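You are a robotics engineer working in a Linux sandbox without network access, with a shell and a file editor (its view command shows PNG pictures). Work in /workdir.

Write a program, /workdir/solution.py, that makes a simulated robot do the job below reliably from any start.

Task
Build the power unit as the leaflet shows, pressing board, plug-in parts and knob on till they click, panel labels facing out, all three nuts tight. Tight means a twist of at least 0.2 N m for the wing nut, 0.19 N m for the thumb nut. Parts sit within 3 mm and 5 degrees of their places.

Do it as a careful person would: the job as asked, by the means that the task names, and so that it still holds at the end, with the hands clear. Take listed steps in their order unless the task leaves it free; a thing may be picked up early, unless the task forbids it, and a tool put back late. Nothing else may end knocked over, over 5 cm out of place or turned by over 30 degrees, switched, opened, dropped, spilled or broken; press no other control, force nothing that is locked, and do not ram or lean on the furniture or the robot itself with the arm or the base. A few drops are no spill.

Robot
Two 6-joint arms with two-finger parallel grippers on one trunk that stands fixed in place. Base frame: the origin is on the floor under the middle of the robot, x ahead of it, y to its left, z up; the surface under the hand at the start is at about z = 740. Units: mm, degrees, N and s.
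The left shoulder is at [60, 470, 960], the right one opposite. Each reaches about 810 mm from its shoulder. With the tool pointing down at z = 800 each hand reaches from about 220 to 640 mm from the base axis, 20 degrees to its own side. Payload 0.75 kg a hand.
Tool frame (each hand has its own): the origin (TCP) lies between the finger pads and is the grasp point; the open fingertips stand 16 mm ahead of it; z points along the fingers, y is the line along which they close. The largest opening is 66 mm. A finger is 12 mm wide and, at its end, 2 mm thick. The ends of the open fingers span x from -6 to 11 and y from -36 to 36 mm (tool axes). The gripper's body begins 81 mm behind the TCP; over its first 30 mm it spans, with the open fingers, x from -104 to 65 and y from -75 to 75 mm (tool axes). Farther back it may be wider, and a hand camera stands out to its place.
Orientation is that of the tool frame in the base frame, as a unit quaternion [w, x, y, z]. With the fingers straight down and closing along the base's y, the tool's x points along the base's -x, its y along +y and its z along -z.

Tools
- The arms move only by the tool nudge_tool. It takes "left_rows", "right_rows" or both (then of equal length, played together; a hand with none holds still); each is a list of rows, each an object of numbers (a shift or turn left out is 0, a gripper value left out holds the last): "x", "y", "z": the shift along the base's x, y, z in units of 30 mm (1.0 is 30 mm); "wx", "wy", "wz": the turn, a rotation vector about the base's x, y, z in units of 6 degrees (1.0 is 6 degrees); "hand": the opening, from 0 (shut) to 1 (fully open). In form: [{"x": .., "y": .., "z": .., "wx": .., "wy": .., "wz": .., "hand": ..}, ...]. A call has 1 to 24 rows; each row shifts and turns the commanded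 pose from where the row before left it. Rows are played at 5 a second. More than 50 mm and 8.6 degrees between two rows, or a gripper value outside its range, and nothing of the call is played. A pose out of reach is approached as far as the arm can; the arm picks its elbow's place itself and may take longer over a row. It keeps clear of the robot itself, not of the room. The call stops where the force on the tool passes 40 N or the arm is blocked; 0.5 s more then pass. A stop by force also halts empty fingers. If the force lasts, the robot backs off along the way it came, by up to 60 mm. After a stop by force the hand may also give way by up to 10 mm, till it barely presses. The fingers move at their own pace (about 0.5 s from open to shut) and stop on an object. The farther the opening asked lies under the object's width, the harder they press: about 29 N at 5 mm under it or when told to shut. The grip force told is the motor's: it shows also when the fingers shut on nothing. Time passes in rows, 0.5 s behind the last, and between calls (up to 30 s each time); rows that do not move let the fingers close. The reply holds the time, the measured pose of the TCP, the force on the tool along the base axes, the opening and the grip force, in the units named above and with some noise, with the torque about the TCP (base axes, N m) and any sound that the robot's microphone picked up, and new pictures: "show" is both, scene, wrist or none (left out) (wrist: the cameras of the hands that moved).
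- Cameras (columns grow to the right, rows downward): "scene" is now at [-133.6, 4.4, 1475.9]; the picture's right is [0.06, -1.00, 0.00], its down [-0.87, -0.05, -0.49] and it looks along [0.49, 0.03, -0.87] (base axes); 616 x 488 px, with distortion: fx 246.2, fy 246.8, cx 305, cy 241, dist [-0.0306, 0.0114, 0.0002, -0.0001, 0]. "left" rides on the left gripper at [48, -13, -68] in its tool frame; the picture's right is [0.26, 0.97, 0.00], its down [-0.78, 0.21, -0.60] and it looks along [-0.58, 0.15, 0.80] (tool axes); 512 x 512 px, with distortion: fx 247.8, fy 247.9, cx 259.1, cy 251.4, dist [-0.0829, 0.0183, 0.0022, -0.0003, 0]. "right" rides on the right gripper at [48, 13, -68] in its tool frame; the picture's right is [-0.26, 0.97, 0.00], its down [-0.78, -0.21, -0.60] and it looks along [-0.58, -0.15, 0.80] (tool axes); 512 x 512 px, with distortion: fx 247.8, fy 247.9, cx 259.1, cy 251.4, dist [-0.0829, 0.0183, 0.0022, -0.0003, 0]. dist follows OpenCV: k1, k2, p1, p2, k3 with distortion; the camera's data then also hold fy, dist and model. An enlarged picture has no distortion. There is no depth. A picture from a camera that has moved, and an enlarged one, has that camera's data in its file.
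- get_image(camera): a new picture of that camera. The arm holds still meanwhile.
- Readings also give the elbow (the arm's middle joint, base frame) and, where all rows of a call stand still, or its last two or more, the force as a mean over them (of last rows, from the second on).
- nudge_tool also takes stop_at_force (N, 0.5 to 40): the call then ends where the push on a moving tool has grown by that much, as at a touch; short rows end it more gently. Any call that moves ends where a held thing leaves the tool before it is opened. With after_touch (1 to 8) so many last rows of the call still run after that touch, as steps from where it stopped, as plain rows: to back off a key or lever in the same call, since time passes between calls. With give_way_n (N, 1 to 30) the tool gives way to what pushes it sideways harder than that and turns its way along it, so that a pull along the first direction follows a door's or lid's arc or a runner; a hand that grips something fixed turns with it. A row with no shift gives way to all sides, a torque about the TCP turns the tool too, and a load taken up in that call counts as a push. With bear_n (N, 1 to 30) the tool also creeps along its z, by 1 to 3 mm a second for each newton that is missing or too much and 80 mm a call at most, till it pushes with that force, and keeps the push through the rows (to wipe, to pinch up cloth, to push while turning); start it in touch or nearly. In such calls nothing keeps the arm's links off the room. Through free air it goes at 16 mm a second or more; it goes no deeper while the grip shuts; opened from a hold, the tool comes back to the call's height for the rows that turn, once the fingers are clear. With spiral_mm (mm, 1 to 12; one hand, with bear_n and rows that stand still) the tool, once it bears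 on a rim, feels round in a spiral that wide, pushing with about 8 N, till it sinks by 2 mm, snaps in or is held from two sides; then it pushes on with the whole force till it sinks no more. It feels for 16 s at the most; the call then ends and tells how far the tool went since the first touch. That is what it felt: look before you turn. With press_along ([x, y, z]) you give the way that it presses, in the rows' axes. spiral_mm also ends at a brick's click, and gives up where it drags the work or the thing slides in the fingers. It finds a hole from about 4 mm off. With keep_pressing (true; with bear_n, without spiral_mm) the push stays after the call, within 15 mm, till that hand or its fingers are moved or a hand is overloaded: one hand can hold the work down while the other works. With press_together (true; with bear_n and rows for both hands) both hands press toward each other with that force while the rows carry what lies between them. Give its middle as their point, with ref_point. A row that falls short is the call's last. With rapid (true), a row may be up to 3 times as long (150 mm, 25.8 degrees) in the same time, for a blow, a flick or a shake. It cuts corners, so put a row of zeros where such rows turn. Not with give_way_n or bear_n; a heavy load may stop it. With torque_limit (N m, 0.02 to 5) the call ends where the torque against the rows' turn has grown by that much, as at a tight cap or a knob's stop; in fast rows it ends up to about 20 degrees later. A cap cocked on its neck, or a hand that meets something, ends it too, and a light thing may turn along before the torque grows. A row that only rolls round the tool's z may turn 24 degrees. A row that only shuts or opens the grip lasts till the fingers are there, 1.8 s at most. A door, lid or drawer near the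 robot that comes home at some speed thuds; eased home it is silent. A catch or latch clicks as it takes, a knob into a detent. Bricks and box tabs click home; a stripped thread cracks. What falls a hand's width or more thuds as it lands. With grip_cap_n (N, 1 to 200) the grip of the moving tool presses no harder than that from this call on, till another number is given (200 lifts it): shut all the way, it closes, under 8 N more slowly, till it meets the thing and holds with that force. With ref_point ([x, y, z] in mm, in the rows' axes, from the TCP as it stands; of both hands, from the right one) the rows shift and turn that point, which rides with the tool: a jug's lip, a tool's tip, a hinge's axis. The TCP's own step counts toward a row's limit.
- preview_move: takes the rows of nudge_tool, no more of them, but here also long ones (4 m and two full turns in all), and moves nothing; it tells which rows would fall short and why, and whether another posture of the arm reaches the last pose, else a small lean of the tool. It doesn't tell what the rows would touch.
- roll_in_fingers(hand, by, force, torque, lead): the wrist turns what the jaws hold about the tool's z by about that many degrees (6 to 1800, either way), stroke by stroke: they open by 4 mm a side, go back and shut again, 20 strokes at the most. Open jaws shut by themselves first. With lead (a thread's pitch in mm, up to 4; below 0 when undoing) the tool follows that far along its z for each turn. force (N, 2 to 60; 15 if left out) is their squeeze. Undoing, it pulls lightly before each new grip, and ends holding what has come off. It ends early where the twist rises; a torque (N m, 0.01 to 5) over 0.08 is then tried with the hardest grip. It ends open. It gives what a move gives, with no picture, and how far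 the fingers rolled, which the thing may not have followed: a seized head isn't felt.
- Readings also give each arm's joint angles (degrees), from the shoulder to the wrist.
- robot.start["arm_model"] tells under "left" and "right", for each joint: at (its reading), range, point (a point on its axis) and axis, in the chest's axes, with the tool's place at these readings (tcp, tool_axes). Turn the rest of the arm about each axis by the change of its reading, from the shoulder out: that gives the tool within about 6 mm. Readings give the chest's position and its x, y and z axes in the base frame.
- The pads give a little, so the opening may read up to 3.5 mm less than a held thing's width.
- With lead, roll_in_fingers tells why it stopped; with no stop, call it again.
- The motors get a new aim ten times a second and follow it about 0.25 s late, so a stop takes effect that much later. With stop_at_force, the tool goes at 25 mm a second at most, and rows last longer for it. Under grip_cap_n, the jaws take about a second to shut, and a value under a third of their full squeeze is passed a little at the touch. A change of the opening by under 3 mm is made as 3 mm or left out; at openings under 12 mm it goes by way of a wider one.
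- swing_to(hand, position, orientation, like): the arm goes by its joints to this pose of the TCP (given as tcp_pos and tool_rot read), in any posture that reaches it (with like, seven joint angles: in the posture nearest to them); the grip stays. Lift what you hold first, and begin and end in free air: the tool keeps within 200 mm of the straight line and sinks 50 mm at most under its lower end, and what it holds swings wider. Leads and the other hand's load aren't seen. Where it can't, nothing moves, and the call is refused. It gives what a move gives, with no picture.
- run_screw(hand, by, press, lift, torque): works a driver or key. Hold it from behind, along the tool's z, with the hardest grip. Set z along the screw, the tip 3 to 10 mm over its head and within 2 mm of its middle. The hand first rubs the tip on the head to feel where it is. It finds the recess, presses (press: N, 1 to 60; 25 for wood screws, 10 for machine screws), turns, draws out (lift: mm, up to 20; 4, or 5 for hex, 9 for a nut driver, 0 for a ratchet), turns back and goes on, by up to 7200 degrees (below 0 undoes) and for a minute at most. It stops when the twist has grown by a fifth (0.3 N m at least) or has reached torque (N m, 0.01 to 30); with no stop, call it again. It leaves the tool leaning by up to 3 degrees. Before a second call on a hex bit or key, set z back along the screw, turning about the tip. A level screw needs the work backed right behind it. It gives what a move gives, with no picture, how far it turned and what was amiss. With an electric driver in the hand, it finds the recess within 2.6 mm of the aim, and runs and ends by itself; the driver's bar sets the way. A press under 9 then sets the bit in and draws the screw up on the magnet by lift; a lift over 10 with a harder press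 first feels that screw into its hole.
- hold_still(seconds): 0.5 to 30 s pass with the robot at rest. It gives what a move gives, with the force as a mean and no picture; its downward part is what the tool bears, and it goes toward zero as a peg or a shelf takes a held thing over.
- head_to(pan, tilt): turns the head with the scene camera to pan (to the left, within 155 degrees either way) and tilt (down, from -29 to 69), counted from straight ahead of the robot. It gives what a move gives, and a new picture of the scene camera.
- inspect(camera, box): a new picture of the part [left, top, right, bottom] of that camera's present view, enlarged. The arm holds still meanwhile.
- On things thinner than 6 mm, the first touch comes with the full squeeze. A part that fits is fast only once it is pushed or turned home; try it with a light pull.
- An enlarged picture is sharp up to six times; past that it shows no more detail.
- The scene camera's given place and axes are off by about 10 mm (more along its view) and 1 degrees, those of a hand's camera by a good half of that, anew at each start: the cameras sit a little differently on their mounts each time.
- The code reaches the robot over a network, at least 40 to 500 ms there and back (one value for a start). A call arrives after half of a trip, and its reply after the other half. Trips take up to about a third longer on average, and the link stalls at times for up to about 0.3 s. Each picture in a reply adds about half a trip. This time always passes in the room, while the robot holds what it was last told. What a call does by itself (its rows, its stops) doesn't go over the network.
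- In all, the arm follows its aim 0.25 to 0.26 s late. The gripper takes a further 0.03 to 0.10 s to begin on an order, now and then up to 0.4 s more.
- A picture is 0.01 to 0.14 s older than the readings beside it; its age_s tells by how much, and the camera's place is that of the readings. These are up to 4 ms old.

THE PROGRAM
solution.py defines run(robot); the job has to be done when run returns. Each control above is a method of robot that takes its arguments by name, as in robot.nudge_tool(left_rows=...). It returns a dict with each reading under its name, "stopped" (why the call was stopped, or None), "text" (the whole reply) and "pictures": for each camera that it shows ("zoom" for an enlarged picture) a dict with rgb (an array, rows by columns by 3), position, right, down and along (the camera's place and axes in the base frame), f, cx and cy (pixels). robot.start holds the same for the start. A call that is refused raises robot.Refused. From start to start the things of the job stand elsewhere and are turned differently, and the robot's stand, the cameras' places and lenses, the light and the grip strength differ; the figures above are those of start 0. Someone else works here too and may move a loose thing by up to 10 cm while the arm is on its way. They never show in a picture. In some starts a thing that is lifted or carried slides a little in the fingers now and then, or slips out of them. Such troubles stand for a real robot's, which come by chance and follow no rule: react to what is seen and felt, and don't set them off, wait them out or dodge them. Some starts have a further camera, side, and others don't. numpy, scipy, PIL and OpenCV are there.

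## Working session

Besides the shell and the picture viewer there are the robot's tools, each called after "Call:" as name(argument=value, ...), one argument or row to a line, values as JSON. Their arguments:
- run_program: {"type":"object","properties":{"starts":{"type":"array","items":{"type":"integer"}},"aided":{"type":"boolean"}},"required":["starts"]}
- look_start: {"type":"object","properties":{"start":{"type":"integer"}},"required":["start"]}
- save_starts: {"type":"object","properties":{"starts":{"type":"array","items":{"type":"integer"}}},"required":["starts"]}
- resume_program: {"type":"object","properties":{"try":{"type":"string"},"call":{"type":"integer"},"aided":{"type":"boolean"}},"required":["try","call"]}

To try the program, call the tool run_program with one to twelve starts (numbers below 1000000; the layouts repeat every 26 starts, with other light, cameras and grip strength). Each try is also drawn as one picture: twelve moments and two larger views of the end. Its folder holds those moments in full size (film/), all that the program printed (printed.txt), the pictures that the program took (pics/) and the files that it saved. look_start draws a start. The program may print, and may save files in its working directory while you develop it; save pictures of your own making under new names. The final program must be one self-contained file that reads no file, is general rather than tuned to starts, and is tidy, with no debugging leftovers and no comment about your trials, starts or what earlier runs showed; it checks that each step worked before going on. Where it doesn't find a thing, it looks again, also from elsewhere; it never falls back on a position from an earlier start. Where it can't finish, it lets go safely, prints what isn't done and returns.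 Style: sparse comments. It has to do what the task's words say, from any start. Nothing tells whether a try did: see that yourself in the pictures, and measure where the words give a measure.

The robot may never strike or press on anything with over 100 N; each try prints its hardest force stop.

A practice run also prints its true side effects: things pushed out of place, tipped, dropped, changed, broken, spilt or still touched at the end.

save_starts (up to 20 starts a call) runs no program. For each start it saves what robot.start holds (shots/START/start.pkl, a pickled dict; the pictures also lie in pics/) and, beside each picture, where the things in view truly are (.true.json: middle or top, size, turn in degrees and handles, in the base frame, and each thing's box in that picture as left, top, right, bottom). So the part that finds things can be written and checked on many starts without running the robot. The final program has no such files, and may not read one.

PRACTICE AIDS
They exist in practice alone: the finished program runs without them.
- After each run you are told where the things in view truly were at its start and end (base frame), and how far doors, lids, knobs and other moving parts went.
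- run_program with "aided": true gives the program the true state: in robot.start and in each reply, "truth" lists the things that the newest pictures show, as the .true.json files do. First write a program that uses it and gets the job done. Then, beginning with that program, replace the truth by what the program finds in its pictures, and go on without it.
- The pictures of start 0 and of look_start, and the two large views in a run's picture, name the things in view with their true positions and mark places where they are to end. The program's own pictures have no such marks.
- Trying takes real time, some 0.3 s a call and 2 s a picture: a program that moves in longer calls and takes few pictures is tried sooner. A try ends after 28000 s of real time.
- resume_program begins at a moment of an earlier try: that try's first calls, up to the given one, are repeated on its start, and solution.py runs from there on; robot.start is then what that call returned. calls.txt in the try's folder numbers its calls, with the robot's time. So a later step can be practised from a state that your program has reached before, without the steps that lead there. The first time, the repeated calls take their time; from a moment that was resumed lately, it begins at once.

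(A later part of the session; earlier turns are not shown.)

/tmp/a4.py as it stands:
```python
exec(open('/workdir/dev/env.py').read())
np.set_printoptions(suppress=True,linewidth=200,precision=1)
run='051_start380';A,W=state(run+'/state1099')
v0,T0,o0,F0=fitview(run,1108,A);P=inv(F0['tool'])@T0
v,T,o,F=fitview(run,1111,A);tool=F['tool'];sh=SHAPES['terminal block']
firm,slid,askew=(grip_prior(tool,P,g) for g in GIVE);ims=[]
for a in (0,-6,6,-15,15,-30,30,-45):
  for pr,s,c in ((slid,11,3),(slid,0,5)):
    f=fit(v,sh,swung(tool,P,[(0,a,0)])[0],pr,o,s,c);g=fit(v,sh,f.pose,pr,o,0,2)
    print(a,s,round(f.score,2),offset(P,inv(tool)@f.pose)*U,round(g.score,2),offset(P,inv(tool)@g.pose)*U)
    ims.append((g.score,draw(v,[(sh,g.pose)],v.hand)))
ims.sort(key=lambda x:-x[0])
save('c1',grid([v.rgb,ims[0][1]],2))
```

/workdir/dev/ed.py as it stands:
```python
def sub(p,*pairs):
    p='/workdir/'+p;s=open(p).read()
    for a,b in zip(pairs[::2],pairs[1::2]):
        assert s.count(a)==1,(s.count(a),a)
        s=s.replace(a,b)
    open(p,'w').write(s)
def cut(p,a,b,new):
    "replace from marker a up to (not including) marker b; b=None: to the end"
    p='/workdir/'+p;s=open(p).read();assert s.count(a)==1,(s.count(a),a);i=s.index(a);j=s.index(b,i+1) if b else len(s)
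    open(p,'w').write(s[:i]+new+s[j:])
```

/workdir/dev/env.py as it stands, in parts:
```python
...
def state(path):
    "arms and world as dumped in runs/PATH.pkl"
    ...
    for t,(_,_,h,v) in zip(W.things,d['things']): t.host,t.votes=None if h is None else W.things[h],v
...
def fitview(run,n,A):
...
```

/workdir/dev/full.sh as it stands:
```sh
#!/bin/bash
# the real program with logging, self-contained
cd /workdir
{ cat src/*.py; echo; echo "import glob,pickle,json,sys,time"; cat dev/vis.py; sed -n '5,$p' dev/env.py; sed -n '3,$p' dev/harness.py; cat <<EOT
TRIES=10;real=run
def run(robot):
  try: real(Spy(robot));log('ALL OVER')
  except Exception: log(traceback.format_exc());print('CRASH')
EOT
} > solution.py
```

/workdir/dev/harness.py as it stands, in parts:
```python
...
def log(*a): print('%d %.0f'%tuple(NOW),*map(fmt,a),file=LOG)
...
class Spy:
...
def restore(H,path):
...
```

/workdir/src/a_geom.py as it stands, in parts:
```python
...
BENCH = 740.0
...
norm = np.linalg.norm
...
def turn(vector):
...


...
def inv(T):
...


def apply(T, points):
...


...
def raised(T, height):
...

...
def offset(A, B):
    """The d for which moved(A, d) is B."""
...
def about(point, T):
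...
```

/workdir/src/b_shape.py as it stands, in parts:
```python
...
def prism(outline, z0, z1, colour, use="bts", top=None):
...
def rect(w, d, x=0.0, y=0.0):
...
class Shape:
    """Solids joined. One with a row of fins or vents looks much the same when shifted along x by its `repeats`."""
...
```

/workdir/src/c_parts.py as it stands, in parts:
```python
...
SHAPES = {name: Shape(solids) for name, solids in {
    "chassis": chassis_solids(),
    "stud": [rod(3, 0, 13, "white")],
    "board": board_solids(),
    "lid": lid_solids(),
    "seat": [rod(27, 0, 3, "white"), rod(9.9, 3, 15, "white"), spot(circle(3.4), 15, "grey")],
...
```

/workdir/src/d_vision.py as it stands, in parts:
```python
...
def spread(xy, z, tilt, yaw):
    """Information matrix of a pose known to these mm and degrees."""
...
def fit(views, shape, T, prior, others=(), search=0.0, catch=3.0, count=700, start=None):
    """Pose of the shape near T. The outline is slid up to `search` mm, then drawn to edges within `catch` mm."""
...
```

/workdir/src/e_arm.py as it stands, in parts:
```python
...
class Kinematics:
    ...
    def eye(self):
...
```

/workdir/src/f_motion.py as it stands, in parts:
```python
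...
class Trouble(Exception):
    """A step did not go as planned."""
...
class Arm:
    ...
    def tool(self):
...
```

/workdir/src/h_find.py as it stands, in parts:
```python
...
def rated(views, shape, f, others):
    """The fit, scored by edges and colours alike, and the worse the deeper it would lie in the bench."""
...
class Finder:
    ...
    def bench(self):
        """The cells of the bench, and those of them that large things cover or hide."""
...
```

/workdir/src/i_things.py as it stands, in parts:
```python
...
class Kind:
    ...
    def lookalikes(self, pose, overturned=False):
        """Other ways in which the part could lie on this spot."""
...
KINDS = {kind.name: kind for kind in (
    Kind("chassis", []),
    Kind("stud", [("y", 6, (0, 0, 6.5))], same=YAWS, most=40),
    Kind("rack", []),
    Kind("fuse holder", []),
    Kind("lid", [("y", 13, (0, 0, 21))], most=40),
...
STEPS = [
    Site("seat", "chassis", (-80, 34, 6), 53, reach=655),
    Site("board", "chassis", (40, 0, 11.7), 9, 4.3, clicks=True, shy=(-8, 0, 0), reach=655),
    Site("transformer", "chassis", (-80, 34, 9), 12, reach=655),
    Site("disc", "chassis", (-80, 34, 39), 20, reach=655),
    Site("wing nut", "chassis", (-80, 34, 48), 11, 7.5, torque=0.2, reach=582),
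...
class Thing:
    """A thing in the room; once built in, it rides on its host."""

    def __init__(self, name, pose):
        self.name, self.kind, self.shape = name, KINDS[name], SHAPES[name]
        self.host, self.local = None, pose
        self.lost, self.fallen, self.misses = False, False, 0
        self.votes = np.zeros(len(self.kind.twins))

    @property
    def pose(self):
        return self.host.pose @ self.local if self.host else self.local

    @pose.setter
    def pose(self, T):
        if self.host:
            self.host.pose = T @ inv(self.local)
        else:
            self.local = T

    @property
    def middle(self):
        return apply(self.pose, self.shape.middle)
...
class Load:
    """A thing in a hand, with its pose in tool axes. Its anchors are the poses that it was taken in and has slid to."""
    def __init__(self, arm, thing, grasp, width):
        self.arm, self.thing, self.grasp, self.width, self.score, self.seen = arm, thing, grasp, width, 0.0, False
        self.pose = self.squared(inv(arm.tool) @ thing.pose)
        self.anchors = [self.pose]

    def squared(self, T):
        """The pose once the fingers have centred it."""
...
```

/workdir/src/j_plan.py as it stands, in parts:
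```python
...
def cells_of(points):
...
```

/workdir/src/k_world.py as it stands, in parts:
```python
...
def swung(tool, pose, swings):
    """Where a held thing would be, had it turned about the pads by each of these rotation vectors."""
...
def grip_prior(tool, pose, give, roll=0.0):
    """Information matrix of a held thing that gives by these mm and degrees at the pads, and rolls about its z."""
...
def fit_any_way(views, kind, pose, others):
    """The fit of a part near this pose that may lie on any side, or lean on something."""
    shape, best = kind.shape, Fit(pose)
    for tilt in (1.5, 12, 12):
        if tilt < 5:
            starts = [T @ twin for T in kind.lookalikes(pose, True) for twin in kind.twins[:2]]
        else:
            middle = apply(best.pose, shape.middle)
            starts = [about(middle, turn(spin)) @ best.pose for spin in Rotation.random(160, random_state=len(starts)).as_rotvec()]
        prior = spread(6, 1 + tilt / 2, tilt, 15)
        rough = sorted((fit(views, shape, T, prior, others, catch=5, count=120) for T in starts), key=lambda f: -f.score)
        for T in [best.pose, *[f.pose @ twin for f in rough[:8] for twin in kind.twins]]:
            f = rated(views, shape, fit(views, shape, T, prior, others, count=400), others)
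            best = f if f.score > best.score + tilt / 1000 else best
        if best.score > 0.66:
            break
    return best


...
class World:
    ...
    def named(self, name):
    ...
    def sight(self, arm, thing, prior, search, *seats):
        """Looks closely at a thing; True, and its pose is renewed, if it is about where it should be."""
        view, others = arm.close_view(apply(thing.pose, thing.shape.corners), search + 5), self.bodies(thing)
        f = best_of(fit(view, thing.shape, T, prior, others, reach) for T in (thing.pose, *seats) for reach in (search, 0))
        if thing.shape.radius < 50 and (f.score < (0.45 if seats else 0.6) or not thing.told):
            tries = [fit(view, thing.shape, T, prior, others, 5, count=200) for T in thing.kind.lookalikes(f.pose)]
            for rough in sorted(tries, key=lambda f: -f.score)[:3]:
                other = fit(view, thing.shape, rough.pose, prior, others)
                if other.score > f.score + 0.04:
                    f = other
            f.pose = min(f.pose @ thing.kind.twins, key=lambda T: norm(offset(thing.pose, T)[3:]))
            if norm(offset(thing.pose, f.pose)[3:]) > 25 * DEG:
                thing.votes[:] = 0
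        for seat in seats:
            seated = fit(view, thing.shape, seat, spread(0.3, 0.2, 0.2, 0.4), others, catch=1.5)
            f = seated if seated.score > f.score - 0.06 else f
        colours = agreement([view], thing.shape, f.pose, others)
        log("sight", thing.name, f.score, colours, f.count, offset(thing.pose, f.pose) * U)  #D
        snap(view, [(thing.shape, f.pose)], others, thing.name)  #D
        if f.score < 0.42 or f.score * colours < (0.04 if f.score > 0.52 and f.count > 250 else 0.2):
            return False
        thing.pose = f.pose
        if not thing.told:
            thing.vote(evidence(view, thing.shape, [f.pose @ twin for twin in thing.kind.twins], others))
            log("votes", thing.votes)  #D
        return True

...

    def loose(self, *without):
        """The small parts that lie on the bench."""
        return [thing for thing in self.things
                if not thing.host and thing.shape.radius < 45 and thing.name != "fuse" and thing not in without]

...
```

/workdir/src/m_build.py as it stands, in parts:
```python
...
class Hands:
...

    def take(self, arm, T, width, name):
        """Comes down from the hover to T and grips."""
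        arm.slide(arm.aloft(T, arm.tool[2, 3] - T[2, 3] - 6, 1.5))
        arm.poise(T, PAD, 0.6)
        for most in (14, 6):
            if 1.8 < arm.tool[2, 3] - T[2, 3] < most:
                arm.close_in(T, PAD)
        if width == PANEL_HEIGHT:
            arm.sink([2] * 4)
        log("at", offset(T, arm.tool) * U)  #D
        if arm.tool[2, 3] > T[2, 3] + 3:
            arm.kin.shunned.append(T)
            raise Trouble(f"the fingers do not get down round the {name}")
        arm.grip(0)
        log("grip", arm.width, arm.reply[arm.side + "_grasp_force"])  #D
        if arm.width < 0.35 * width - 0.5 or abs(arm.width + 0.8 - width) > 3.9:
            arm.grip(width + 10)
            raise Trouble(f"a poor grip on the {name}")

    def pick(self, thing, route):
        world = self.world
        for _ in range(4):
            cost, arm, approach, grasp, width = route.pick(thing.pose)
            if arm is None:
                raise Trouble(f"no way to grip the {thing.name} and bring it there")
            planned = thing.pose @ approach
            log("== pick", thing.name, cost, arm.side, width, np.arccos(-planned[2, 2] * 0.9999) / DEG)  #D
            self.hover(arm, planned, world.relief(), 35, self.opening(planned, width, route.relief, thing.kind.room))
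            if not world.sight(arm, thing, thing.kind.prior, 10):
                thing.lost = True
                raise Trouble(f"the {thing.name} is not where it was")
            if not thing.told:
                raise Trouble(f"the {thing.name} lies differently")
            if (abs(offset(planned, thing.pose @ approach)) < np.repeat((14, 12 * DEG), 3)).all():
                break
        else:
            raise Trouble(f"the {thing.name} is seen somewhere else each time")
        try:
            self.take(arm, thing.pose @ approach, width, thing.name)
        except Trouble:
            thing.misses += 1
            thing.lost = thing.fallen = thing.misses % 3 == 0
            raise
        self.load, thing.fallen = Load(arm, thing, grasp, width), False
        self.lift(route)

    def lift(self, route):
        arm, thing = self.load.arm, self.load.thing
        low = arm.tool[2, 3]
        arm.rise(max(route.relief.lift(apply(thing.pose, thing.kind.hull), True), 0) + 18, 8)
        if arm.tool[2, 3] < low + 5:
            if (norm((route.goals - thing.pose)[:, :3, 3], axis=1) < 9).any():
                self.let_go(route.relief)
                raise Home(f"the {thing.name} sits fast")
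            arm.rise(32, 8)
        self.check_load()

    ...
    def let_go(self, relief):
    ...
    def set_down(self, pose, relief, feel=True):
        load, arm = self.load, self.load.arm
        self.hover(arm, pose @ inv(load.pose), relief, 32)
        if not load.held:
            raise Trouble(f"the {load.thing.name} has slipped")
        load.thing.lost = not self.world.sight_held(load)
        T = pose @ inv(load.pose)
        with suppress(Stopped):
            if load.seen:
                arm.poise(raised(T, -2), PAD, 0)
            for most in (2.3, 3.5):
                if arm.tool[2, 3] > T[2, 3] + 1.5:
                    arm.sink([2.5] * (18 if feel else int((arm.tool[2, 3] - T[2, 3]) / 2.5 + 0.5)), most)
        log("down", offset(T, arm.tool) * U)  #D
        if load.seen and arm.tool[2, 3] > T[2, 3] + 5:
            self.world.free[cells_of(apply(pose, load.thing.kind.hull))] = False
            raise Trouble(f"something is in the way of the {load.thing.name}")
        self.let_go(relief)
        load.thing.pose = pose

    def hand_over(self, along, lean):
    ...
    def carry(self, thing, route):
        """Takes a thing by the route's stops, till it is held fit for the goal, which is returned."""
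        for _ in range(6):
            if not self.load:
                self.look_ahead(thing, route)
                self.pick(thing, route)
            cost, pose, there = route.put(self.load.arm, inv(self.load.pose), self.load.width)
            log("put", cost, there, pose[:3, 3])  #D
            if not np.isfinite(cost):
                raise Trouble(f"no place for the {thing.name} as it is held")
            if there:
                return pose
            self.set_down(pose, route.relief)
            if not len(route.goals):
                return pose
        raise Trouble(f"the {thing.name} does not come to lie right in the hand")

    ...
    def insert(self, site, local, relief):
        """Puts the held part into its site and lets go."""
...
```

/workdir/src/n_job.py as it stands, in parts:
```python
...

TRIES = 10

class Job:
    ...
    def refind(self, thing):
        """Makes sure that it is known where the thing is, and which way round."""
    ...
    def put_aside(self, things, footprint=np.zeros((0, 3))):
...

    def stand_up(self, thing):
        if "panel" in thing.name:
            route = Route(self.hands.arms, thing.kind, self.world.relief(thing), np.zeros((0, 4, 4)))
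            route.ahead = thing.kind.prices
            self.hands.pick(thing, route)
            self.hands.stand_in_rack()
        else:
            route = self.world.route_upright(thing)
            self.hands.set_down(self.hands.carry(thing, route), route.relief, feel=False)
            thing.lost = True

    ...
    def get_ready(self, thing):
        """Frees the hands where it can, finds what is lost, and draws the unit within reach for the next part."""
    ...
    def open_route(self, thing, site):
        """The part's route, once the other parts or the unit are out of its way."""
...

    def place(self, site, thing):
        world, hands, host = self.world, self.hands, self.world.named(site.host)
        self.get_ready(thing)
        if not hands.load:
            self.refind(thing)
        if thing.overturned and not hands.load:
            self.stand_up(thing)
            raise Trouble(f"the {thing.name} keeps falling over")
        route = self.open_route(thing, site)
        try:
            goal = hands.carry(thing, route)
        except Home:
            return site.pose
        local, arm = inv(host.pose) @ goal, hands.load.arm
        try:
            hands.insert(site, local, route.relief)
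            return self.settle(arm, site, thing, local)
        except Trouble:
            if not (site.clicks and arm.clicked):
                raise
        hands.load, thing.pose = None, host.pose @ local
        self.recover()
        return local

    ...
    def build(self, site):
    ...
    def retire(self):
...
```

View /workdir/pics/c1.png

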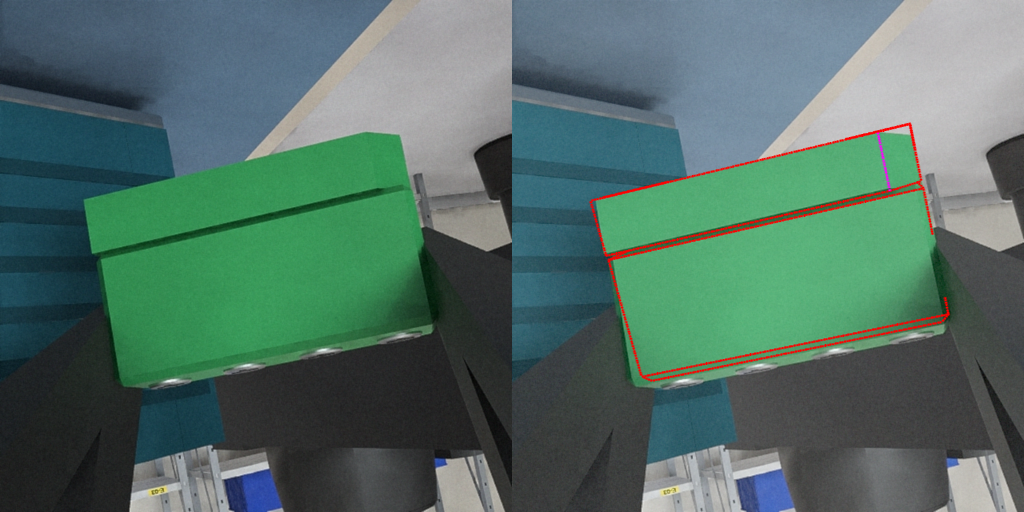

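```bash
cd /workdir && cat >> /tmp/a4.py <<'E'
print('free')
for give in ((5,5,5,8,12,8),(5,1.5,5,8,12,8),(4,1,5,2.5,8,2.5),(4,.8,5,1.5,8,1.5)):
  pr=grip_prior(tool,P,give)
  for a in (0,-15,15):
    f=fit(v,sh,swung(tool,P,[(0,a,0)])[0],pr,o,11,3);g=fit(v,sh,f.pose,pr,o,0,2)
    print(give,a,round(f.score,2),offset(P,inv(tool)@f.pose)*U,round(g.score,2),offset(P,inv(tool)@g.pose)*U)
print(P)
f=fit(v0,sh,T0,spread(5,5,8,8),o0,0,3);print(f.score,offset(P,inv(F0['tool'])@f.pose)*U)
E
python3 /tmp/a4.py | sed -n '/free/,$p'
```

```text
free
(5, 5, 5, 8, 12, 8) 0 0.38 [-0.8 -0.2  1.6  1.4 -0.8  0.3] 0.41 [-1.2 -0.2  1.9  1.6 -2.9  0.4]
(5, 5, 5, 8, 12, 8) -15 0.42 [ -2.9   0.    3.    0.2 -12.4  -0.2] 0.42 [ -2.9   0.    3.1   0.2 -12.   -0.2]
(5, 5, 5, 8, 12, 8) 15 0.29 [ 1.9  0.3 -0.9 -1.8 11.5 -0.9] 0.41 [ 0.9  0.   0.5 -4.2  9.  -2.5]
(5, 1.5, 5, 8, 12, 8) 0 0.39 [-0.9 -0.2  1.6  1.2 -1.   0.3] 0.38 [-2.4 -0.1  3.2  0.9 -8.8  0.3]
(5, 1.5, 5, 8, 12, 8) -15 0.37 [-1.9 -0.1  2.4  0.6 -6.6 -0. ] 0.4 [-1.3 -0.2  1.9  1.5 -3.1  0.3]
(5, 1.5, 5, 8, 12, 8) 15 0.26 [ 1.6  0.2 -0.6 -1.3 11.2 -0.2] 0.33 [ 1.8  0.  -0.4 -4.4 12.8 -2.7]
(4, 1, 5, 2.5, 8, 2.5) 0 0.36 [-0.7 -0.1  1.4  0.4 -0.5 -0.1] 0.37 [-0.8 -0.1  1.5  0.6 -0.6  0. ]
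(4, 1, 5, 2.5, 8, 2.5) -15 0.42 [ -2.9   0.    3.    0.1 -12.6  -0.2] 0.44 [ -3.2   0.    4.1   0.3 -10.7  -0.2]
(4, 1, 5, 2.5, 8, 2.5) 15 0.29 [ 1.9 -0.1 -0.7  0.1 12.3 -0.1] 0.49 [ 1.9 -0.1  0.5  0.3 15.6 -0. ]
(4, 0.8, 5, 1.5, 8, 1.5) 0 0.36 [-0.7 -0.1  1.4  0.2 -0.4 -0.2] 0.36 [-0.7 -0.1  1.4  0.3 -0.5 -0.1]
(4, 0.8, 5, 1.5, 8, 1.5) -15 0.42 [ -2.9   0.    3.    0.1 -12.6  -0.2] 0.45 [ -3.2   0.1   4.3   0.2 -10.4  -0.2]
(4, 0.8, 5, 1.5, 8, 1.5) 15 0.39 [ 1.3 -0.1 -0.1  0.1  9.9 -0.1] 0.33 [ 0.8 -0.1  0.5  0.3  8.  -0.1]
[[-0.   0.6 -0.8 17.3]
 [ 1.   0.  -0.   0.6]
 [-0.  -0.8 -0.6 23.2]
 [ 0.   0.   0.   1. ]]
0.6921191922635594 [ 0.1  0.1  0.1 -0.   1.1  0.1]
```

```bash
cd /workdir && cat > /tmp/a5.py <<'E'
exec(open('/workdir/dev/env.py').read())
np.set_printoptions(suppress=True,linewidth=200,precision=2)
run='051_start368';A,W=state(run+'/state56')
base=SHAPES['heat sink']
alt=Shape([prism(rect(50, 30), 0, 6, "black", "bts"),*[prism(rect(1.6, 30, 6.05 * k), 6, 32, "black", "ts") for k in range(-4, 5)]]);alt.repeats=base.repeats
cube=[about(base.middle,turn(r)) for r in Rotation.create_group('O').as_rotvec()]
ex=[int(os.path.basename(f)[:-4]) for f in glob.glob(f'/workdir/runs/{run}/v/*.fit')];ex=sorted(n for n in ex if 870<n<=883)
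for ns in ([852],[859],ex,[885],[892],[906],[913],[937],[954],[1175],[1185]):
  L=[fitview(run,n,A) for n in ns];vs=[l[0] for l in L];T,o=L[0][1],L[0][2]
  for sh in (base,alt):
    fs=[fit(vs,sh,fit(vs,sh,T@c,spread(4,4,3,3),o,0,4,200).pose,spread(4,4,3,3),o,0,2.5) for c in cube]
    e=np.array([f.score for f in fs]);r=np.array([rated(vs,sh,f,o).score for f in fs]);k=np.argsort(-r)[:6:2]
    print(ns,sh is alt,'own %.2f %.2f'%(e[0] if abs(cube[0]-np.eye(4)).max()<1e-6 else e[np.argmin([abs(c-np.eye(4)).max() for c in cube])],r[np.argmin([abs(c-np.eye(4)).max() for c in cube])]),[(float(round(e[i],2)),float(round(r[i],2)),fs[i].pose[:3,2].round(1).tolist()) for i in k])
E
python3 /tmp/a5.py
```

```text
[852] False own 0.98 0.84 [(0.98, 0.84, [0.0, 0.0, 1.0]), (0.77, 0.74, [0.0, 0.0, -1.0]), (0.63, 0.65, [1.0, -0.3, 0.0])]
[852] True own 0.98 0.84 [(0.98, 0.84, [-0.0, 0.0, 1.0]), (0.79, 0.75, [0.0, 0.0, -1.0]), (0.7, 0.71, [-1.0, 0.3, -0.0])]
[859] False own 0.88 0.83 [(0.9, 0.84, [0.0, 0.0, 1.0]), (0.79, 0.79, [0.0, 0.0, -1.0]), (0.69, 0.74, [1.0, -0.3, 0.0])]
[859] True own 0.88 0.83 [(0.89, 0.83, [0.0, 0.0, 1.0]), (0.79, 0.79, [0.0, 0.0, -1.0]), (0.75, 0.77, [1.0, -0.2, 0.0])]
[872, 875, 879, 883] False own 0.47 0.58 [(0.48, 0.59, [0.1, -0.7, -0.7]), (0.47, 0.58, [0.1, -0.7, 0.7]), (0.39, 0.52, [-0.1, 0.7, -0.7])]
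[872, 875, 879, 883] True own 0.37 0.51 [(0.52, 0.61, [0.1, -0.7, -0.7]), (0.37, 0.52, [0.1, -0.7, 0.7]), (0.33, 0.48, [-0.1, 0.7, -0.7])]
[885] False own 0.73 0.61 [(0.92, 0.67, [-0.1, 0.7, -0.7]), (0.8, 0.65, [0.1, -0.7, -0.7]), (0.8, 0.65, [-0.1, 0.7, 0.7])]
[885] True own 0.65 0.58 [(0.93, 0.67, [-0.1, 0.7, -0.7]), (0.85, 0.66, [0.1, -0.7, -0.7]), (0.85, 0.65, [1.0, 0.1, 0.0])]
[892] False own 0.49 0.59 [(0.64, 0.72, [0.1, -0.7, -0.7]), (0.55, 0.64, [-0.1, 0.7, -0.7]), (0.49, 0.59, [0.1, -0.7, 0.7])]
[892] True own 0.46 0.57 [(0.7, 0.75, [0.1, -0.7, -0.7]), (0.6, 0.63, [0.1, -0.7, -0.7]), (0.48, 0.59, [-0.1, 0.7, -0.7])]
[906] False own 0.75 0.73 [(0.96, 0.84, [-1.0, 0.3, 0.0]), (0.79, 0.76, [1.0, -0.3, -0.0]), (0.75, 0.73, [0.0, 0.0, 1.0])]
[906] True own 0.71 0.70 [(0.93, 0.83, [-1.0, 0.3, 0.0]), (0.73, 0.73, [1.0, -0.3, -0.0]), (0.71, 0.71, [0.0, 0.0, 1.0])]
[913] False own 0.75 0.77 [(0.89, 0.83, [-1.0, 0.3, 0.0]), (0.83, 0.8, [1.0, -0.3, -0.0]), (0.76, 0.77, [0.0, 0.0, 1.0])]
[913] True own 0.68 0.71 [(0.85, 0.81, [-1.0, 0.3, 0.0]), (0.73, 0.75, [0.0, 0.0, 1.0]), (0.66, 0.72, [0.0, 0.0, -1.0])]
[937] False own 0.61 0.63 [(0.88, 0.78, [-1.0, -0.1, 0.0]), (0.72, 0.7, [1.0, 0.1, -0.0]), (0.5, 0.68, [1.0, 0.1, -0.1])]
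[937] True own 0.58 0.61 [(0.88, 0.78, [-1.0, -0.1, 0.0]), (0.68, 0.69, [1.0, 0.1, -0.0]), (0.5, 0.62, [0.1, -1.0, -0.0])]
[954] False own 0.72 0.70 [(0.84, 0.76, [1.0, 0.1, 0.0]), (0.81, 0.76, [-1.0, -0.1, 0.0]), (0.72, 0.7, [0.0, -0.0, 1.0])]
[954] True own 0.64 0.66 [(0.88, 0.74, [-0.1, 1.0, -0.1]), (0.72, 0.69, [-0.0, 0.0, -1.0]), (0.66, 0.68, [-1.0, -0.1, 0.0])]
[1175] False own 0.43 0.51 [(0.87, 0.72, [1.0, 0.1, -0.1]), (0.59, 0.63, [-0.1, 1.0, -0.0]), (0.61, 0.62, [0.1, -1.0, -0.1])]
[1175] True own 0.84 0.71 [(0.85, 0.73, [-0.1, 1.0, 0.0]), (0.84, 0.71, [1.0, 0.1, -0.1]), (0.84, 0.71, [-0.1, 1.0, -0.1])]
[1185] False own 0.84 0.75 [(0.84, 0.75, [1.0, 0.1, -0.0]), (0.6, 0.66, [-0.1, 1.0, -0.0]), (0.59, 0.65, [1.0, 0.1, -0.0])]
[1185] True own 0.75 0.70 [(0.84, 0.76, [-0.1, 1.0, -0.0]), (0.77, 0.71, [1.0, 0.1, -0.0]), (0.74, 0.71, [0.1, -1.0, 0.0])]
```

```bash
cd /workdir && cat > /tmp/e1.py <<'E'
import sys;sys.path.insert(0,'dev')
from ed import *
sub('src/i_things.py',
'self.lost, self.fallen, self.misses = False, False, 0','self.lost, self.fallen, self.misses, self.doubts = False, False, 0, 0',
'''        self.pose = self.squared(inv(arm.tool) @ thing.pose)
        self.anchors''','''        self.source, self.pose = arm.tool, inv(arm.tool) @ thing.pose
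        if arm.width < width + 3:
            self.pose = self.squared(self.pose)
        self.anchors''',
'''    @property
    def as_it_lies(self):''','''    @property
    def on_bench(self):
        return apply(self.pose, self.shape.corners)[:, 2].min() < BENCH + 4

    @property
    def as_it_lies(self):''')
sub('src/m_build.py',
'''    def take(self, arm, T, width, name):
        """Comes down from the hover to T and grips."""''','''    def take(self, arm, T, width, name, askew=0.0):
        """Comes down from the hover to T and grips; what is met askew by this angle may stay so."""''',
'abs(arm.width + 0.8 - width) > 3.9:','not -4.7 < arm.width - width < 3.1 + 15 * askew:',
'self.take(arm, thing.pose @ approach, width, thing.name)','self.take(arm, thing.pose @ approach, width, thing.name, norm(offset(approach, grasp)[3:]))',
'''            thing.lost = thing.fallen = thing.misses % 3 == 0
            raise
        self.load, thing.fallen = Load(arm, thing, grasp, width), False''','''            if thing.misses % 3 == 0:
                thing.lost = thing.fallen = True
            raise
        self.load = Load(arm, thing, grasp, width)''',
'''            if (norm((route.goals - thing.pose)[:, :3, 3], axis=1) < 9).any():''','''            if self.world.at_its_place(thing):''',
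'''        if load.seen and arm.tool[2, 3] > T[2, 3] + 5:
            self.world.free[cells_of(apply(pose, load.thing.kind.hull))] = False
            raise Trouble(f"something is in the way of the {load.thing.name}")
        self.let_go(relief)
        load.thing.pose = pose
''','''        if load.seen and arm.tool[2, 3] > T[2, 3] + 11:
            self.world.free[cells_of(apply(pose, load.thing.kind.hull))] = False
            raise Trouble(f"something is in the way of the {load.thing.name}")
        load.thing.lost |= arm.tool[2, 3] > T[2, 3] + 5
        self.let_go(relief)
        load.thing.pose = pose

    def put_back(self, relief):
        """Sets the load down where it was taken, however it lies in the fingers by now."""
        thing, pose = self.load.thing, self.load.source @ self.load.pose
        self.set_down(raised(pose, max(relief.lift(apply(pose, thing.kind.hull), True), 0) + 4), relief)
        thing.lost = thing.fallen = True
''',
'''            if not np.isfinite(cost):
                raise Trouble(f"no place''','''            if not np.isfinite(cost):
                if "panel" not in thing.name:
                    self.put_back(route.relief)
                raise Trouble(f"no place''')
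sub('src/k_world.py',
'''    for tilt in (1.5, 12, 12):
        if tilt < 5:
            starts = [T @ twin for T in kind.lookalikes(pose, True) for twin in kind.twins[:2]]
        else:
            middle = apply(best.pose, shape.middle)
            starts = [about(middle, turn(spin)) @ best.pose for spin in Rotation.random(160, random_state=len(starts)).as_rotvec()]
''','''    for spins in (None, *(Rotation.random(160, random_state=k) for k in range(2)), Rotation.create_group("O")):
        if spins is None:
            tilt, starts = 1.5, [T @ twin for T in kind.lookalikes(pose, True) for twin in kind.twins[:2]]
        else:
            tilt, starts = 12, [best.pose @ about(shape.middle, turn(spin)) for spin in spins.as_rotvec()]
''',
'''        if thing.shape.radius < 50 and (f.score < (0.45 if seats else 0.6) or not thing.told):''',
'''        if thing.shape.radius < 50 and (f.score < (0.45 if seats else 0.85 if thing.fallen else 0.6) or not thing.told):''',
'''    def loose(self, *without):''','''    def at_its_place(self, thing):
        return any(norm((self.named(site.host).pose @ site.pose - thing.pose)[:3, 3]) < 9
                   for site in STEPS if site.part == thing.name)

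    def loose(self, *without):''')
sub('src/n_job.py','TRIES = 10','TRIES = 14',
'''    def stand_up(self, thing):''','''    def reconsider(self, thing):
        """A part that will not go in may not be the way round that it seemed: looks at it afresh on the bench."""
        if thing.doubts + thing.fallen > 1 and len(KINDS[thing.name].rests) > 1:
            if not thing.on_bench:
                self.put_aside([thing])
            thing.lost, thing.doubts = True, 0
        self.refind(thing)

    def stand_up(self, thing):''')
cut('src/n_job.py','    def place(self, site, thing):','        local, arm = inv(host.pose) @ goal','''    def fetch(self, site, thing):
        """Gets the part into a hand, held fit for its site. Returns its goal, and the relief around."""
        self.get_ready(thing)
        if not self.hands.load:
            self.reconsider(thing)
            if thing.overturned:
                self.stand_up(thing)
                raise Trouble(f"the {thing.name} keeps falling over")
        route = self.open_route(thing, site)
        return self.hands.carry(thing, route), route.relief

    def place(self, site, thing):
        hands, host = self.hands, self.world.named(site.host)
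        try:
            goal, relief = self.fetch(site, thing)
        except Home:
            return site.pose
''')
sub('src/n_job.py','hands.insert(site, local, route.relief)','hands.insert(site, local, relief)',
'''            if not (site.clicks and arm.clicked):
                raise
''','''            if not (site.clicks and arm.clicked):
                thing.doubts += 1
                raise
''')
E
python3 /tmp/e1.py; sed -i 's/TRIES=10;real=run/TRIES=14;real=run/' dev/full.sh; python3 dev/lint.py; grep -n "fallen" src/*.py | grep -v "Kind(\|fallen=" | cut -c1-170; sed -n 106,125p src/h_find.py; cat dev/go.sh; grep STATE runs/051_start{368,380,381}/log.txt | grep "heat\|term\|6 cap"
```

```text
attr? {'CELLS', 'from_rotvec', 'askew', 'SPREAD', 'CORNER', 'from_matrix', 'create_group', 'as_rotvec', 'setter'}
name? set() unused set()
2841 lines; long: 4
src/f_motion.py:226:        """Goes straight down by these steps, till the hand is held up and has lately fallen `most` mm short."""
src/i_things.py:52:        self.lying, self.rests = rests(self.shape, lying), rests(self.shape, lying + fallen)
src/i_things.py:166:        self.lost, self.fallen, self.misses, self.doubts = False, False, 0, 0
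src/k_world.py:214:        if thing.shape.radius < 50 and (f.score < (0.45 if seats else 0.85 if thing.fallen else 0.6) or not thing.told):
src/k_world.py:366:        for floor in (6, 13, 30, 70, 82)[:4 + large] if thing.fallen and (large or not fits or fits[0].score < 0.66) else ():
src/k_world.py:369:        if thing.fallen and large:
src/m_build.py:71:                thing.lost = thing.fallen = True
src/m_build.py:127:        thing.lost = thing.fallen = True
src/n_job.py:33:                            load.thing.lost, load.thing.fallen, self.hands.load = True, True, None
src/n_job.py:61:        if thing.doubts + thing.fallen > 1 and len(KINDS[thing.name].rests) > 1:
src/n_job.py:185:        nut.lost = nut.fallen = True


def rests(shape, sides):
    """The poses in which the shape lies on z = 0 with one of these sides up."""
    poses, faces = [], ConvexHull(shape.corners).equations
    for side in sides:
        face = faces[np.argmax((faces[:, :3] @ SIDES[side]) / (faces[:, :3] @ shape.middle + faces[:, 3]))]
        poses.append(np.eye(4) if side == "z" else grounded(shape, turn(Rotation.align_vectors(UP, -face[:3])[0].as_rotvec())))
    return poses


def disk(radius):
    return cv2.getStructuringElement(cv2.MORPH_ELLIPSE, (2 * radius + 1,) * 2)


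def grown(mask, cells):
    return (cv2.dilate if cells > 0 else cv2.erode)(np.uint8(mask), disk(abs(cells))) > 0


class Finder:
#!/bin/bash
# go.sh [STATEFILE|-] 'python list of step numbers (i0 = the state's)' [code before]
cat > /workdir/solution.py <<EOT
exec(open('/workdir/dev/harness.py').read())
def run(robot):
  try:
    J=Job(Spy(robot));H=J.hands;W=J.world
    i0=(W.survey() or 0) if '$1'=='-' else restore(H,'/workdir/runs/$1.pkl')
    $3
    for i in ${2:-range(i0,20)}:
        J.sites=STEPS[i:];dump(H,i);J.build(STEPS[i])
    dump(H,i+1);J.retire();log('ALL DONE')
  except Exception: log(traceback.format_exc())
EOT
runs/051_start368/log.txt:662 974 #### STATE 6 capacitor
runs/051_start368/log.txt:828 1203 #### STATE 8 heat sink
runs/051_start380/log.txt:719 1022 #### STATE 6 capacitor
runs/051_start380/log.txt:848 1190 #### STATE 8 heat sink
runs/051_start380/log.txt:1099 1519 #### STATE 12 terminal block
runs/051_start381/log.txt:638 856 #### STATE 6 capacitor
```

```bash
cd /workdir && cat > /tmp/e1.py <<'E'
import sys;sys.path.insert(0,'dev')
from ed import *
sub('src/k_world.py',
'''        if thing.shape.radius < 50 and (f.score < (0.45 if seats else 0.85 if thing.fallen else 0.6) or not thing.told):''',
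'''        unsure = f.score < (0.45 if seats else 0.6) or not thing.told
        if thing.shape.radius < 50 and (unsure or thing.fallen and not self.at_its_place(thing)):''',
'if other.score > f.score + 0.04:','if other.score > f.score + (0.04 if unsure else 0.1):')
E
python3 /tmp/e1.py
cat > solution.py <<'E'
exec(open('/workdir/dev/harness.py').read())
def run(robot):
  try:
    J=Job(Spy(robot));H=J.hands;W=J.world;aims=[a.aim for a in H.arms]
    if '368' in os.getcwd():
        i=restore(H,'/workdir/runs/051_start368/state828.pkl');NOW[0]=1006
        t=W.named('heat sink');t.pose=W.named('board').pose@STEPS[i].pose;t.doubts=2
    else:
        i=restore(H,'/workdir/runs/051_start380/state1099.pkl');NOW[0]=1120
        t=W.named('terminal block');t.votes[0]=50;a=H.arms[1]
        F=pickle.load(open('/workdir/runs/051_start380/v/1111.fit','rb'));P=inv(F['tool'])@F['T'];t.pose=a.tool@P
        H.load=Load(a,t,inv(P),40);H.load.source=raised(pickle.load(open('/workdir/runs/051_start380/v/1108.fit','rb'))['tool'],-17.5)
    for a,x in zip(H.arms,aims): a.aim=x
    J.sites=STEPS[i:];J.build(STEPS[i]);J.retire();log('ALL DONE')
  except Exception: log(traceback.format_exc())
E
```

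```text
(no output)
```

Call:
resume_program(
  try="051_start368",
  call=1006,
)

```text
start 368: the program ran to its end; ended at 1644 s after 77 calls; force stops 1, the hardest at 40 N; side effects: none; picture: runs/053_start368/film.png
truly, at the start (base frame, mm): unit chassis middle [448.0, 114.0, 781.0], turned -85.0 degrees; white transformer seat middle [255.0, 197.0, 747.0], turned -101.0 degrees; ring transformer middle [250.0, 118.0, 755.0], turned -170.0 degrees; clamp disc middle [254.0, 32.0, 744.0], turned -88.0 degrees; case fan middle [635.0, -223.0, 765.0], turned -84.0 degrees; white front panel middle [490.0, 405.0, 775.0], turned -90.0 degrees; black rear panel middle [530.0, 405.0, 775.0], turned -90.0 degrees; unit lid middle [346.0, 415.0, 753.0], turned -86.0 degrees; main board middle [510.0, -132.0, 752.0], turned -93.0 degrees; blue capacitor middle [622.0, -13.0, 752.0], turned 37.0 degrees; blue capacitor middle [614.0, -154.0, 752.0], turned -103.0 degrees; yellow choke middle [536.0, -285.0, 751.0], turned 26.0 degrees; red relay middle [406.0, -305.0, 751.0], turned -7.0 degrees; black heat sink middle [275.0, -249.0, 756.0], turned 76.0 degrees; white fuse middle [276.0, -125.0, 755.0], turned -90.0 degrees; white fuse middle [312.0, -125.0, 755.0], turned -90.0 degrees
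truly, at the end (base frame, mm): unit chassis middle [447.0, 115.0, 781.0], turned -84.0 degrees; ring transformer middle [486.0, 199.0, 764.0], turned 118.0 degrees; clamp disc middle [486.0, 199.0, 783.0], turned -97.0 degrees; case fan middle [635.0, -223.0, 765.0], turned -84.0 degrees; white front panel middle [490.0, 405.0, 775.0], turned -90.0 degrees; black rear panel middle [530.0, 405.0, 775.0], turned -90.0 degrees; unit lid middle [346.0, 415.0, 753.0], turned -86.0 degrees; main board middle [465.0, 77.0, 764.0], turned -84.0 degrees; blue capacitor middle [462.0, 127.0, 776.0], turned -84.0 degrees; blue capacitor middle [500.0, 131.0, 776.0], turned -84.0 degrees; yellow choke middle [422.0, 120.0, 765.0], turned -84.0 degrees; red relay middle [406.0, -305.0, 751.0], turned -7.0 degrees; black heat sink middle [509.0, 47.0, 770.0], turned -84.0 degrees; white fuse middle [276.0, -125.0, 755.0], turned -90.0 degrees; white fuse middle [312.0, -125.0, 755.0], turned -90.0 degrees; wing nut middle [486.0, 200.0, 795.0], turned -144.0 degrees
```

Call:
resume_program(
  try="051_start380",
  call=1120,
)

```text
start 380: the program ran to its end; ended at 1650 s after 76 calls; force stops 1, the hardest at 40 N; side effects: none; picture: runs/054_start380/film.png
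truly, at the start (base frame, mm): unit chassis middle [496.0, 100.0, 781.0], turned -90.0 degrees; white transformer seat middle [334.0, 218.0, 747.0], turned -103.0 degrees; ring transformer middle [315.0, 113.0, 755.0], turned -97.0 degrees; clamp disc middle [344.0, 42.0, 744.0], turned -87.0 degrees; case fan middle [549.0, -405.0, 765.0], turned 7.0 degrees; white front panel middle [540.0, 405.0, 775.0], turned -90.0 degrees; black rear panel middle [580.0, 405.0, 775.0], turned -90.0 degrees; unit lid middle [410.0, 435.0, 753.0], turned -103.0 degrees; main board middle [565.0, -145.0, 752.0], turned -90.0 degrees; blue capacitor middle [360.0, -209.0, 752.0], turned -9.0 degrees; blue capacitor middle [301.0, -23.0, 752.0], turned -48.0 degrees; yellow choke middle [412.0, -273.0, 751.0], turned 88.0 degrees; red relay middle [423.0, -112.0, 751.0], turned -40.0 degrees; black heat sink middle [659.0, -306.0, 756.0], turned 110.0 degrees; white fuse middle [326.0, -125.0, 755.0], turned -90.0 degrees; white fuse middle [362.0, -125.0, 755.0], turned -90.0 degrees
truly, at the end (base frame, mm): unit chassis middle [417.0, 94.0, 781.0], turned -121.0 degrees; ring transformer middle [499.0, 137.0, 764.0], turned -144.0 degrees; clamp disc middle [499.0, 138.0, 783.0], turned -113.0 degrees; case fan middle [549.0, -405.0, 765.0], turned 7.0 degrees; white front panel middle [540.0, 405.0, 775.0], turned -90.0 degrees; black rear panel middle [580.0, 405.0, 775.0], turned -90.0 degrees; unit lid middle [410.0, 435.0, 753.0], turned -103.0 degrees; main board middle [408.0, 53.0, 764.0], turned -121.0 degrees; blue capacitor middle [468.0, 75.0, 776.0], turned -121.0 degrees; blue capacitor middle [436.0, 95.0, 776.0], turned -120.0 degrees; yellow choke middle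 [400.0, 114.0, 765.0], turned -121.0 degrees; red relay middle [375.0, 79.0, 770.0], turned -121.0 degrees; black heat sink middle [425.0, 3.0, 770.0], turned 59.0 degrees; white fuse middle [352.0, 36.0, 766.0], turned -121.0 degrees; white fuse middle [379.0, 20.0, 766.0], turned -121.0 degrees; thumb nut middle [645.0, -400.0, 747.0], turned -153.0 degrees
```

```bash
cd /workdir; for d in runs/052_* runs/053_*; do echo $d; grep -v " play \| unit \|evid\| at \[" $d/log.txt | cut -c1-140; done
```

```text
runs/052_*
runs/053_start368
1006 0 == aside heat sink
1006 0 == pick heat sink 1.45 left 30 9.91
1008 1507 sight heat sink 0.77 0.74 571 [15.8 2.0 19.8 9.6 -88.8 -0.2]
1008 1507 == pick heat sink 4.09 left 50 49.43
1010 1513 sight heat sink 0.82 0.76 579 [0.0 -0.9 -0.1 -0.2 0.2 0.3]
1016 1520 grip 52.00 31.00
1018 1522 anchor [-0.5 -0.3 0.1 -0.8 -1.5 -0.5]
1018 1522 anchor [0.1 4.4 -0.6 -9.8 -0.8 -7.2]
1018 1522 held 0.94 581 [0.1 4.4 -0.6 -9.8 -0.8 -7.2] 52.00
1018 1522 put 2.06 False [300.0 148.0 740.0]
1020 1530 held 0.98 581 [0.0 0.0 -0.0 0.0 0.0 0.0] 52.00
1026 1537 down [-1.0 0.8 -0.0 0.1 -0.1 0.2]
1037 1560 search heat sink [(0.77, 298, 149, 756)]
1048 1592 examine heat sink 0.67 [298.0 148.8 754.5] [-0.0 -0.1 10.0]
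1048 1592 == pick heat sink 1.08 left 30 20.12
1052 1607 sight heat sink 0.98 0.68 670 [0.2 0.7 0.6 0.4 0.2 0.2]
1057 1614 grip 29.00 31.10
1059 1615 held 0.88 667 [0.0 -0.1 0.2 0.1 0.1 -0.2] 29.00
1059 1615 put 0.79 True [505.2 49.2 754.1]
1061 1619 held 0.81 666 [-0.0 -0.0 0.0 -0.0 -0.0 -0.0] 29.00
1065 1623 held 0.82 665 [-0.0 -0.0 0.0 0.0 -0.0 -0.0] 29.00
1072 1630 sunk [0.6 -1.3 0.2 -0.9 -0.0 0.1]
1073 1632 push 8 [0.6 -1.4 0.2 -0.9 0.1 0.1] [3.2 -0.7 6.9]
1074 1632 held 0.89 632 [0.4 0.0 -0.4 -0.0 0.2 0.0] 29.00
1075 1635   TEXT heard: snap
1075 1635 push 14 [0.5 -0.5 -0.5 -0.8 0.2 0.2] [-2.3 1.2 5.4]
1080 1639 sight heat sink 0.94 0.82 634 [-0.6 0.3 0.1 0.8 -0.1 -0.0]
1080 1639 check [-0.1 -0.2 0.0 0.1 -0.0 0.0] heard: snap
1081 1644 ALL DONEgrep: runs/052_*/log.txt: No such file or directory
```

```bash
cd /workdir && grep -v " play \| unit \|evid\| at \[" runs/054_start380/log.txt | cut -c1-170; grep -n -i "force" runs/054_start380/calls.txt | head -5; sed -n 1,14p runs/054_start380/trace.txt
```

```text
1120 0 put inf True [308.9 81.5 744.7]
1123 1559 anchor [-2.7 0.2 1.4 0.1 -15.2 0.2]
1123 1559 held 0.69 428 [-2.7 0.2 1.4 0.1 -15.2 0.2] 38.80
1129 1565   TEXT stopped in row 1 (right hand): the force on the tool passed its limit at 40 N (the readings are from after the stop); the commanded pose is now the measu
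1129 1565 down [6.0 0.2 13.4 -0.0 1.2 -2.1]
1129 1565 !!! TROUBLE something is in the way of the terminal block
1131 1568 == aside terminal block
1131 1568 put 1.68 False [548.0 -499.8 747.0]
1133 1570 held 0.69 429 [0.0 0.0 0.0 -0.0 -0.0 0.0] 38.80
1138 1576 down [-1.7 0.9 0.2 0.6 -0.1 0.4]
1141 1580 == pick terminal block 3.26 right 40 40.27
1143 1581 sight terminal block 0.79 0.95 440 [-1.3 0.5 -0.2 0.2 0.2 0.6]
1149 1588 grip 38.80 33.30
1151 1589 held 0.61 462 [0.4 0.3 -0.0 -0.0 0.5 0.3] 38.80
1151 1589 put 2.47 False [300.0 -40.0 740.0]
1154 1597 held 0.39 472 [0.0 0.0 0.0 -0.0 -0.0 0.0] 38.80
1160 1604 down [-2.2 -1.5 -0.9 0.2 0.3 0.3]
1163 1608 == pick terminal block 0.06 left 14 0.81
1166 1617 sight terminal block 0.63 0.76 491 [-1.9 -1.4 0.6 -0.5 -0.4 0.4]
1171 1624 grip 12.90 33.10
1173 1626 held 0.50 474 [-0.2 0.1 -0.2 0.1 -0.2 -0.3] 12.90
1173 1626 put 0.04 True [308.9 81.5 744.7]
1175 1628 held 0.56 474 [-0.0 -0.3 -0.1 0.7 -0.1 -0.2] 12.90
1179 1631 held 0.53 475 [0.0 0.0 0.0 0.0 0.0 0.0] 12.90
1185 1636 sunk [0.3 -0.6 2.2 0.0 0.3 -0.4]
1186 1638 push 8 [0.4 -0.7 2.3 0.2 0.2 -0.2] [-1.5 3.2 6.7]
1187 1638 held 0.48 472 [0.0 0.0 0.0 0.0 -0.0 0.0] 12.80
1188 1641   TEXT heard: snap
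1188 1641 push 14 [0.1 -0.1 1.2 0.6 0.4 -0.2] [-3.0 6.3 7.5]
1193 1645 sight terminal block 0.53 0.86 549 [0.3 0.1 0.2 -0.6 0.1 -0.1]
1193 1645 check [0.1 -0.2 1.0 0.1 0.4 -0.2] heard: snap
1194 1650 ALL DONE
1122 r 29 [124.9 -446.4 -21.2] [437.5 -479.2 786.0] [-22.6 33.4 106.6 42.6 65.2 41.6] [-5.2 2.0 2.2] 38.8
1124 r 3 [-0.1 -3.8 -21.0] [436.7 -480.8 767.7] [-27.8 44.3 101.2 51.1 75.8 31.2] [-7.0 3.3 3.3] 38.8
1125 r 3 [-0.6 1.9 -9.8] [438.4 -480.4 766.1] [-27.8 44.7 101.1 51.7 75.6 31.2] [-9.9 4.5 19.8] 38.8
1126 r 1 [0.0 -0.0 -2.5] [439.4 -480.4 766.3] [-27.8 44.7 101.0 51.8 75.6 31.8] [-12.9 4.7 24.0] 38.8
1127 r 1 [0.0 -0.0 -2.5] [440.5 -480.3 766.1] [-27.7 44.8 100.8 51.8 75.6 32.4] [-14.8 5.6 29.5] 38.8
1128 r 1 [0.0 -0.0 -2.5] [441.4 -480.5 765.8] [-27.7 44.8 100.8 52.0 75.4 32.5] [-16.6 6.8 33.0] 38.8
1129 r 1 [0.0 -0.0 -2.5] [442.3 -480.0 766.3] [-27.6 44.7 100.7 52.0 75.4 33.3] [0.7 0.0 3.4] 38.8
1130 r 2 [0.0 0.0 0.0] [442.2 -480.0 766.3] [-27.6 44.7 100.7 52.0 75.4 33.3] [1.8 0.3 2.4] 38.8
1131 r 4 [-1.9 0.3 34.4] [440.3 -479.2 793.5] [-27.6 40.5 102.1 51.4 77.4 35.0] [7.6 -3.6 -7.4] 38.8
1132 r 5 [111.1 -30.9 -16.7] [551.0 -515.3 779.2] [-21.6 51.6 70.1 38.9 78.8 54.1] [-9.8 4.7 3.3] 38.8
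1134 r 3 [-5.6 -1.7 -20.0] [548.8 -514.4 763.6] [-21.5 53.0 70.8 39.1 77.1 51.9] [2.6 -1.5 2.4] 38.8
1135 r 3 [-1.0 -2.1 -11.8] [546.6 -515.5 749.4] [-21.7 54.6 70.8 39.3 76.1 50.9] [-0.2 -0.4 2.5] 38.8
1136 r 1 [0.0 -0.0 -2.5] [545.8 -515.2 747.4] [-21.7 54.8 70.8 39.3 76.1 50.8] [-4.5 1.7 2.7] 38.8
1137 r 1 [0.0 -0.0 -2.5] [545.9 -515.4 747.2] [-21.8 54.9 70.8 39.5 76.1 50.3] [-6.1 1.9 6.6] 38.8
```

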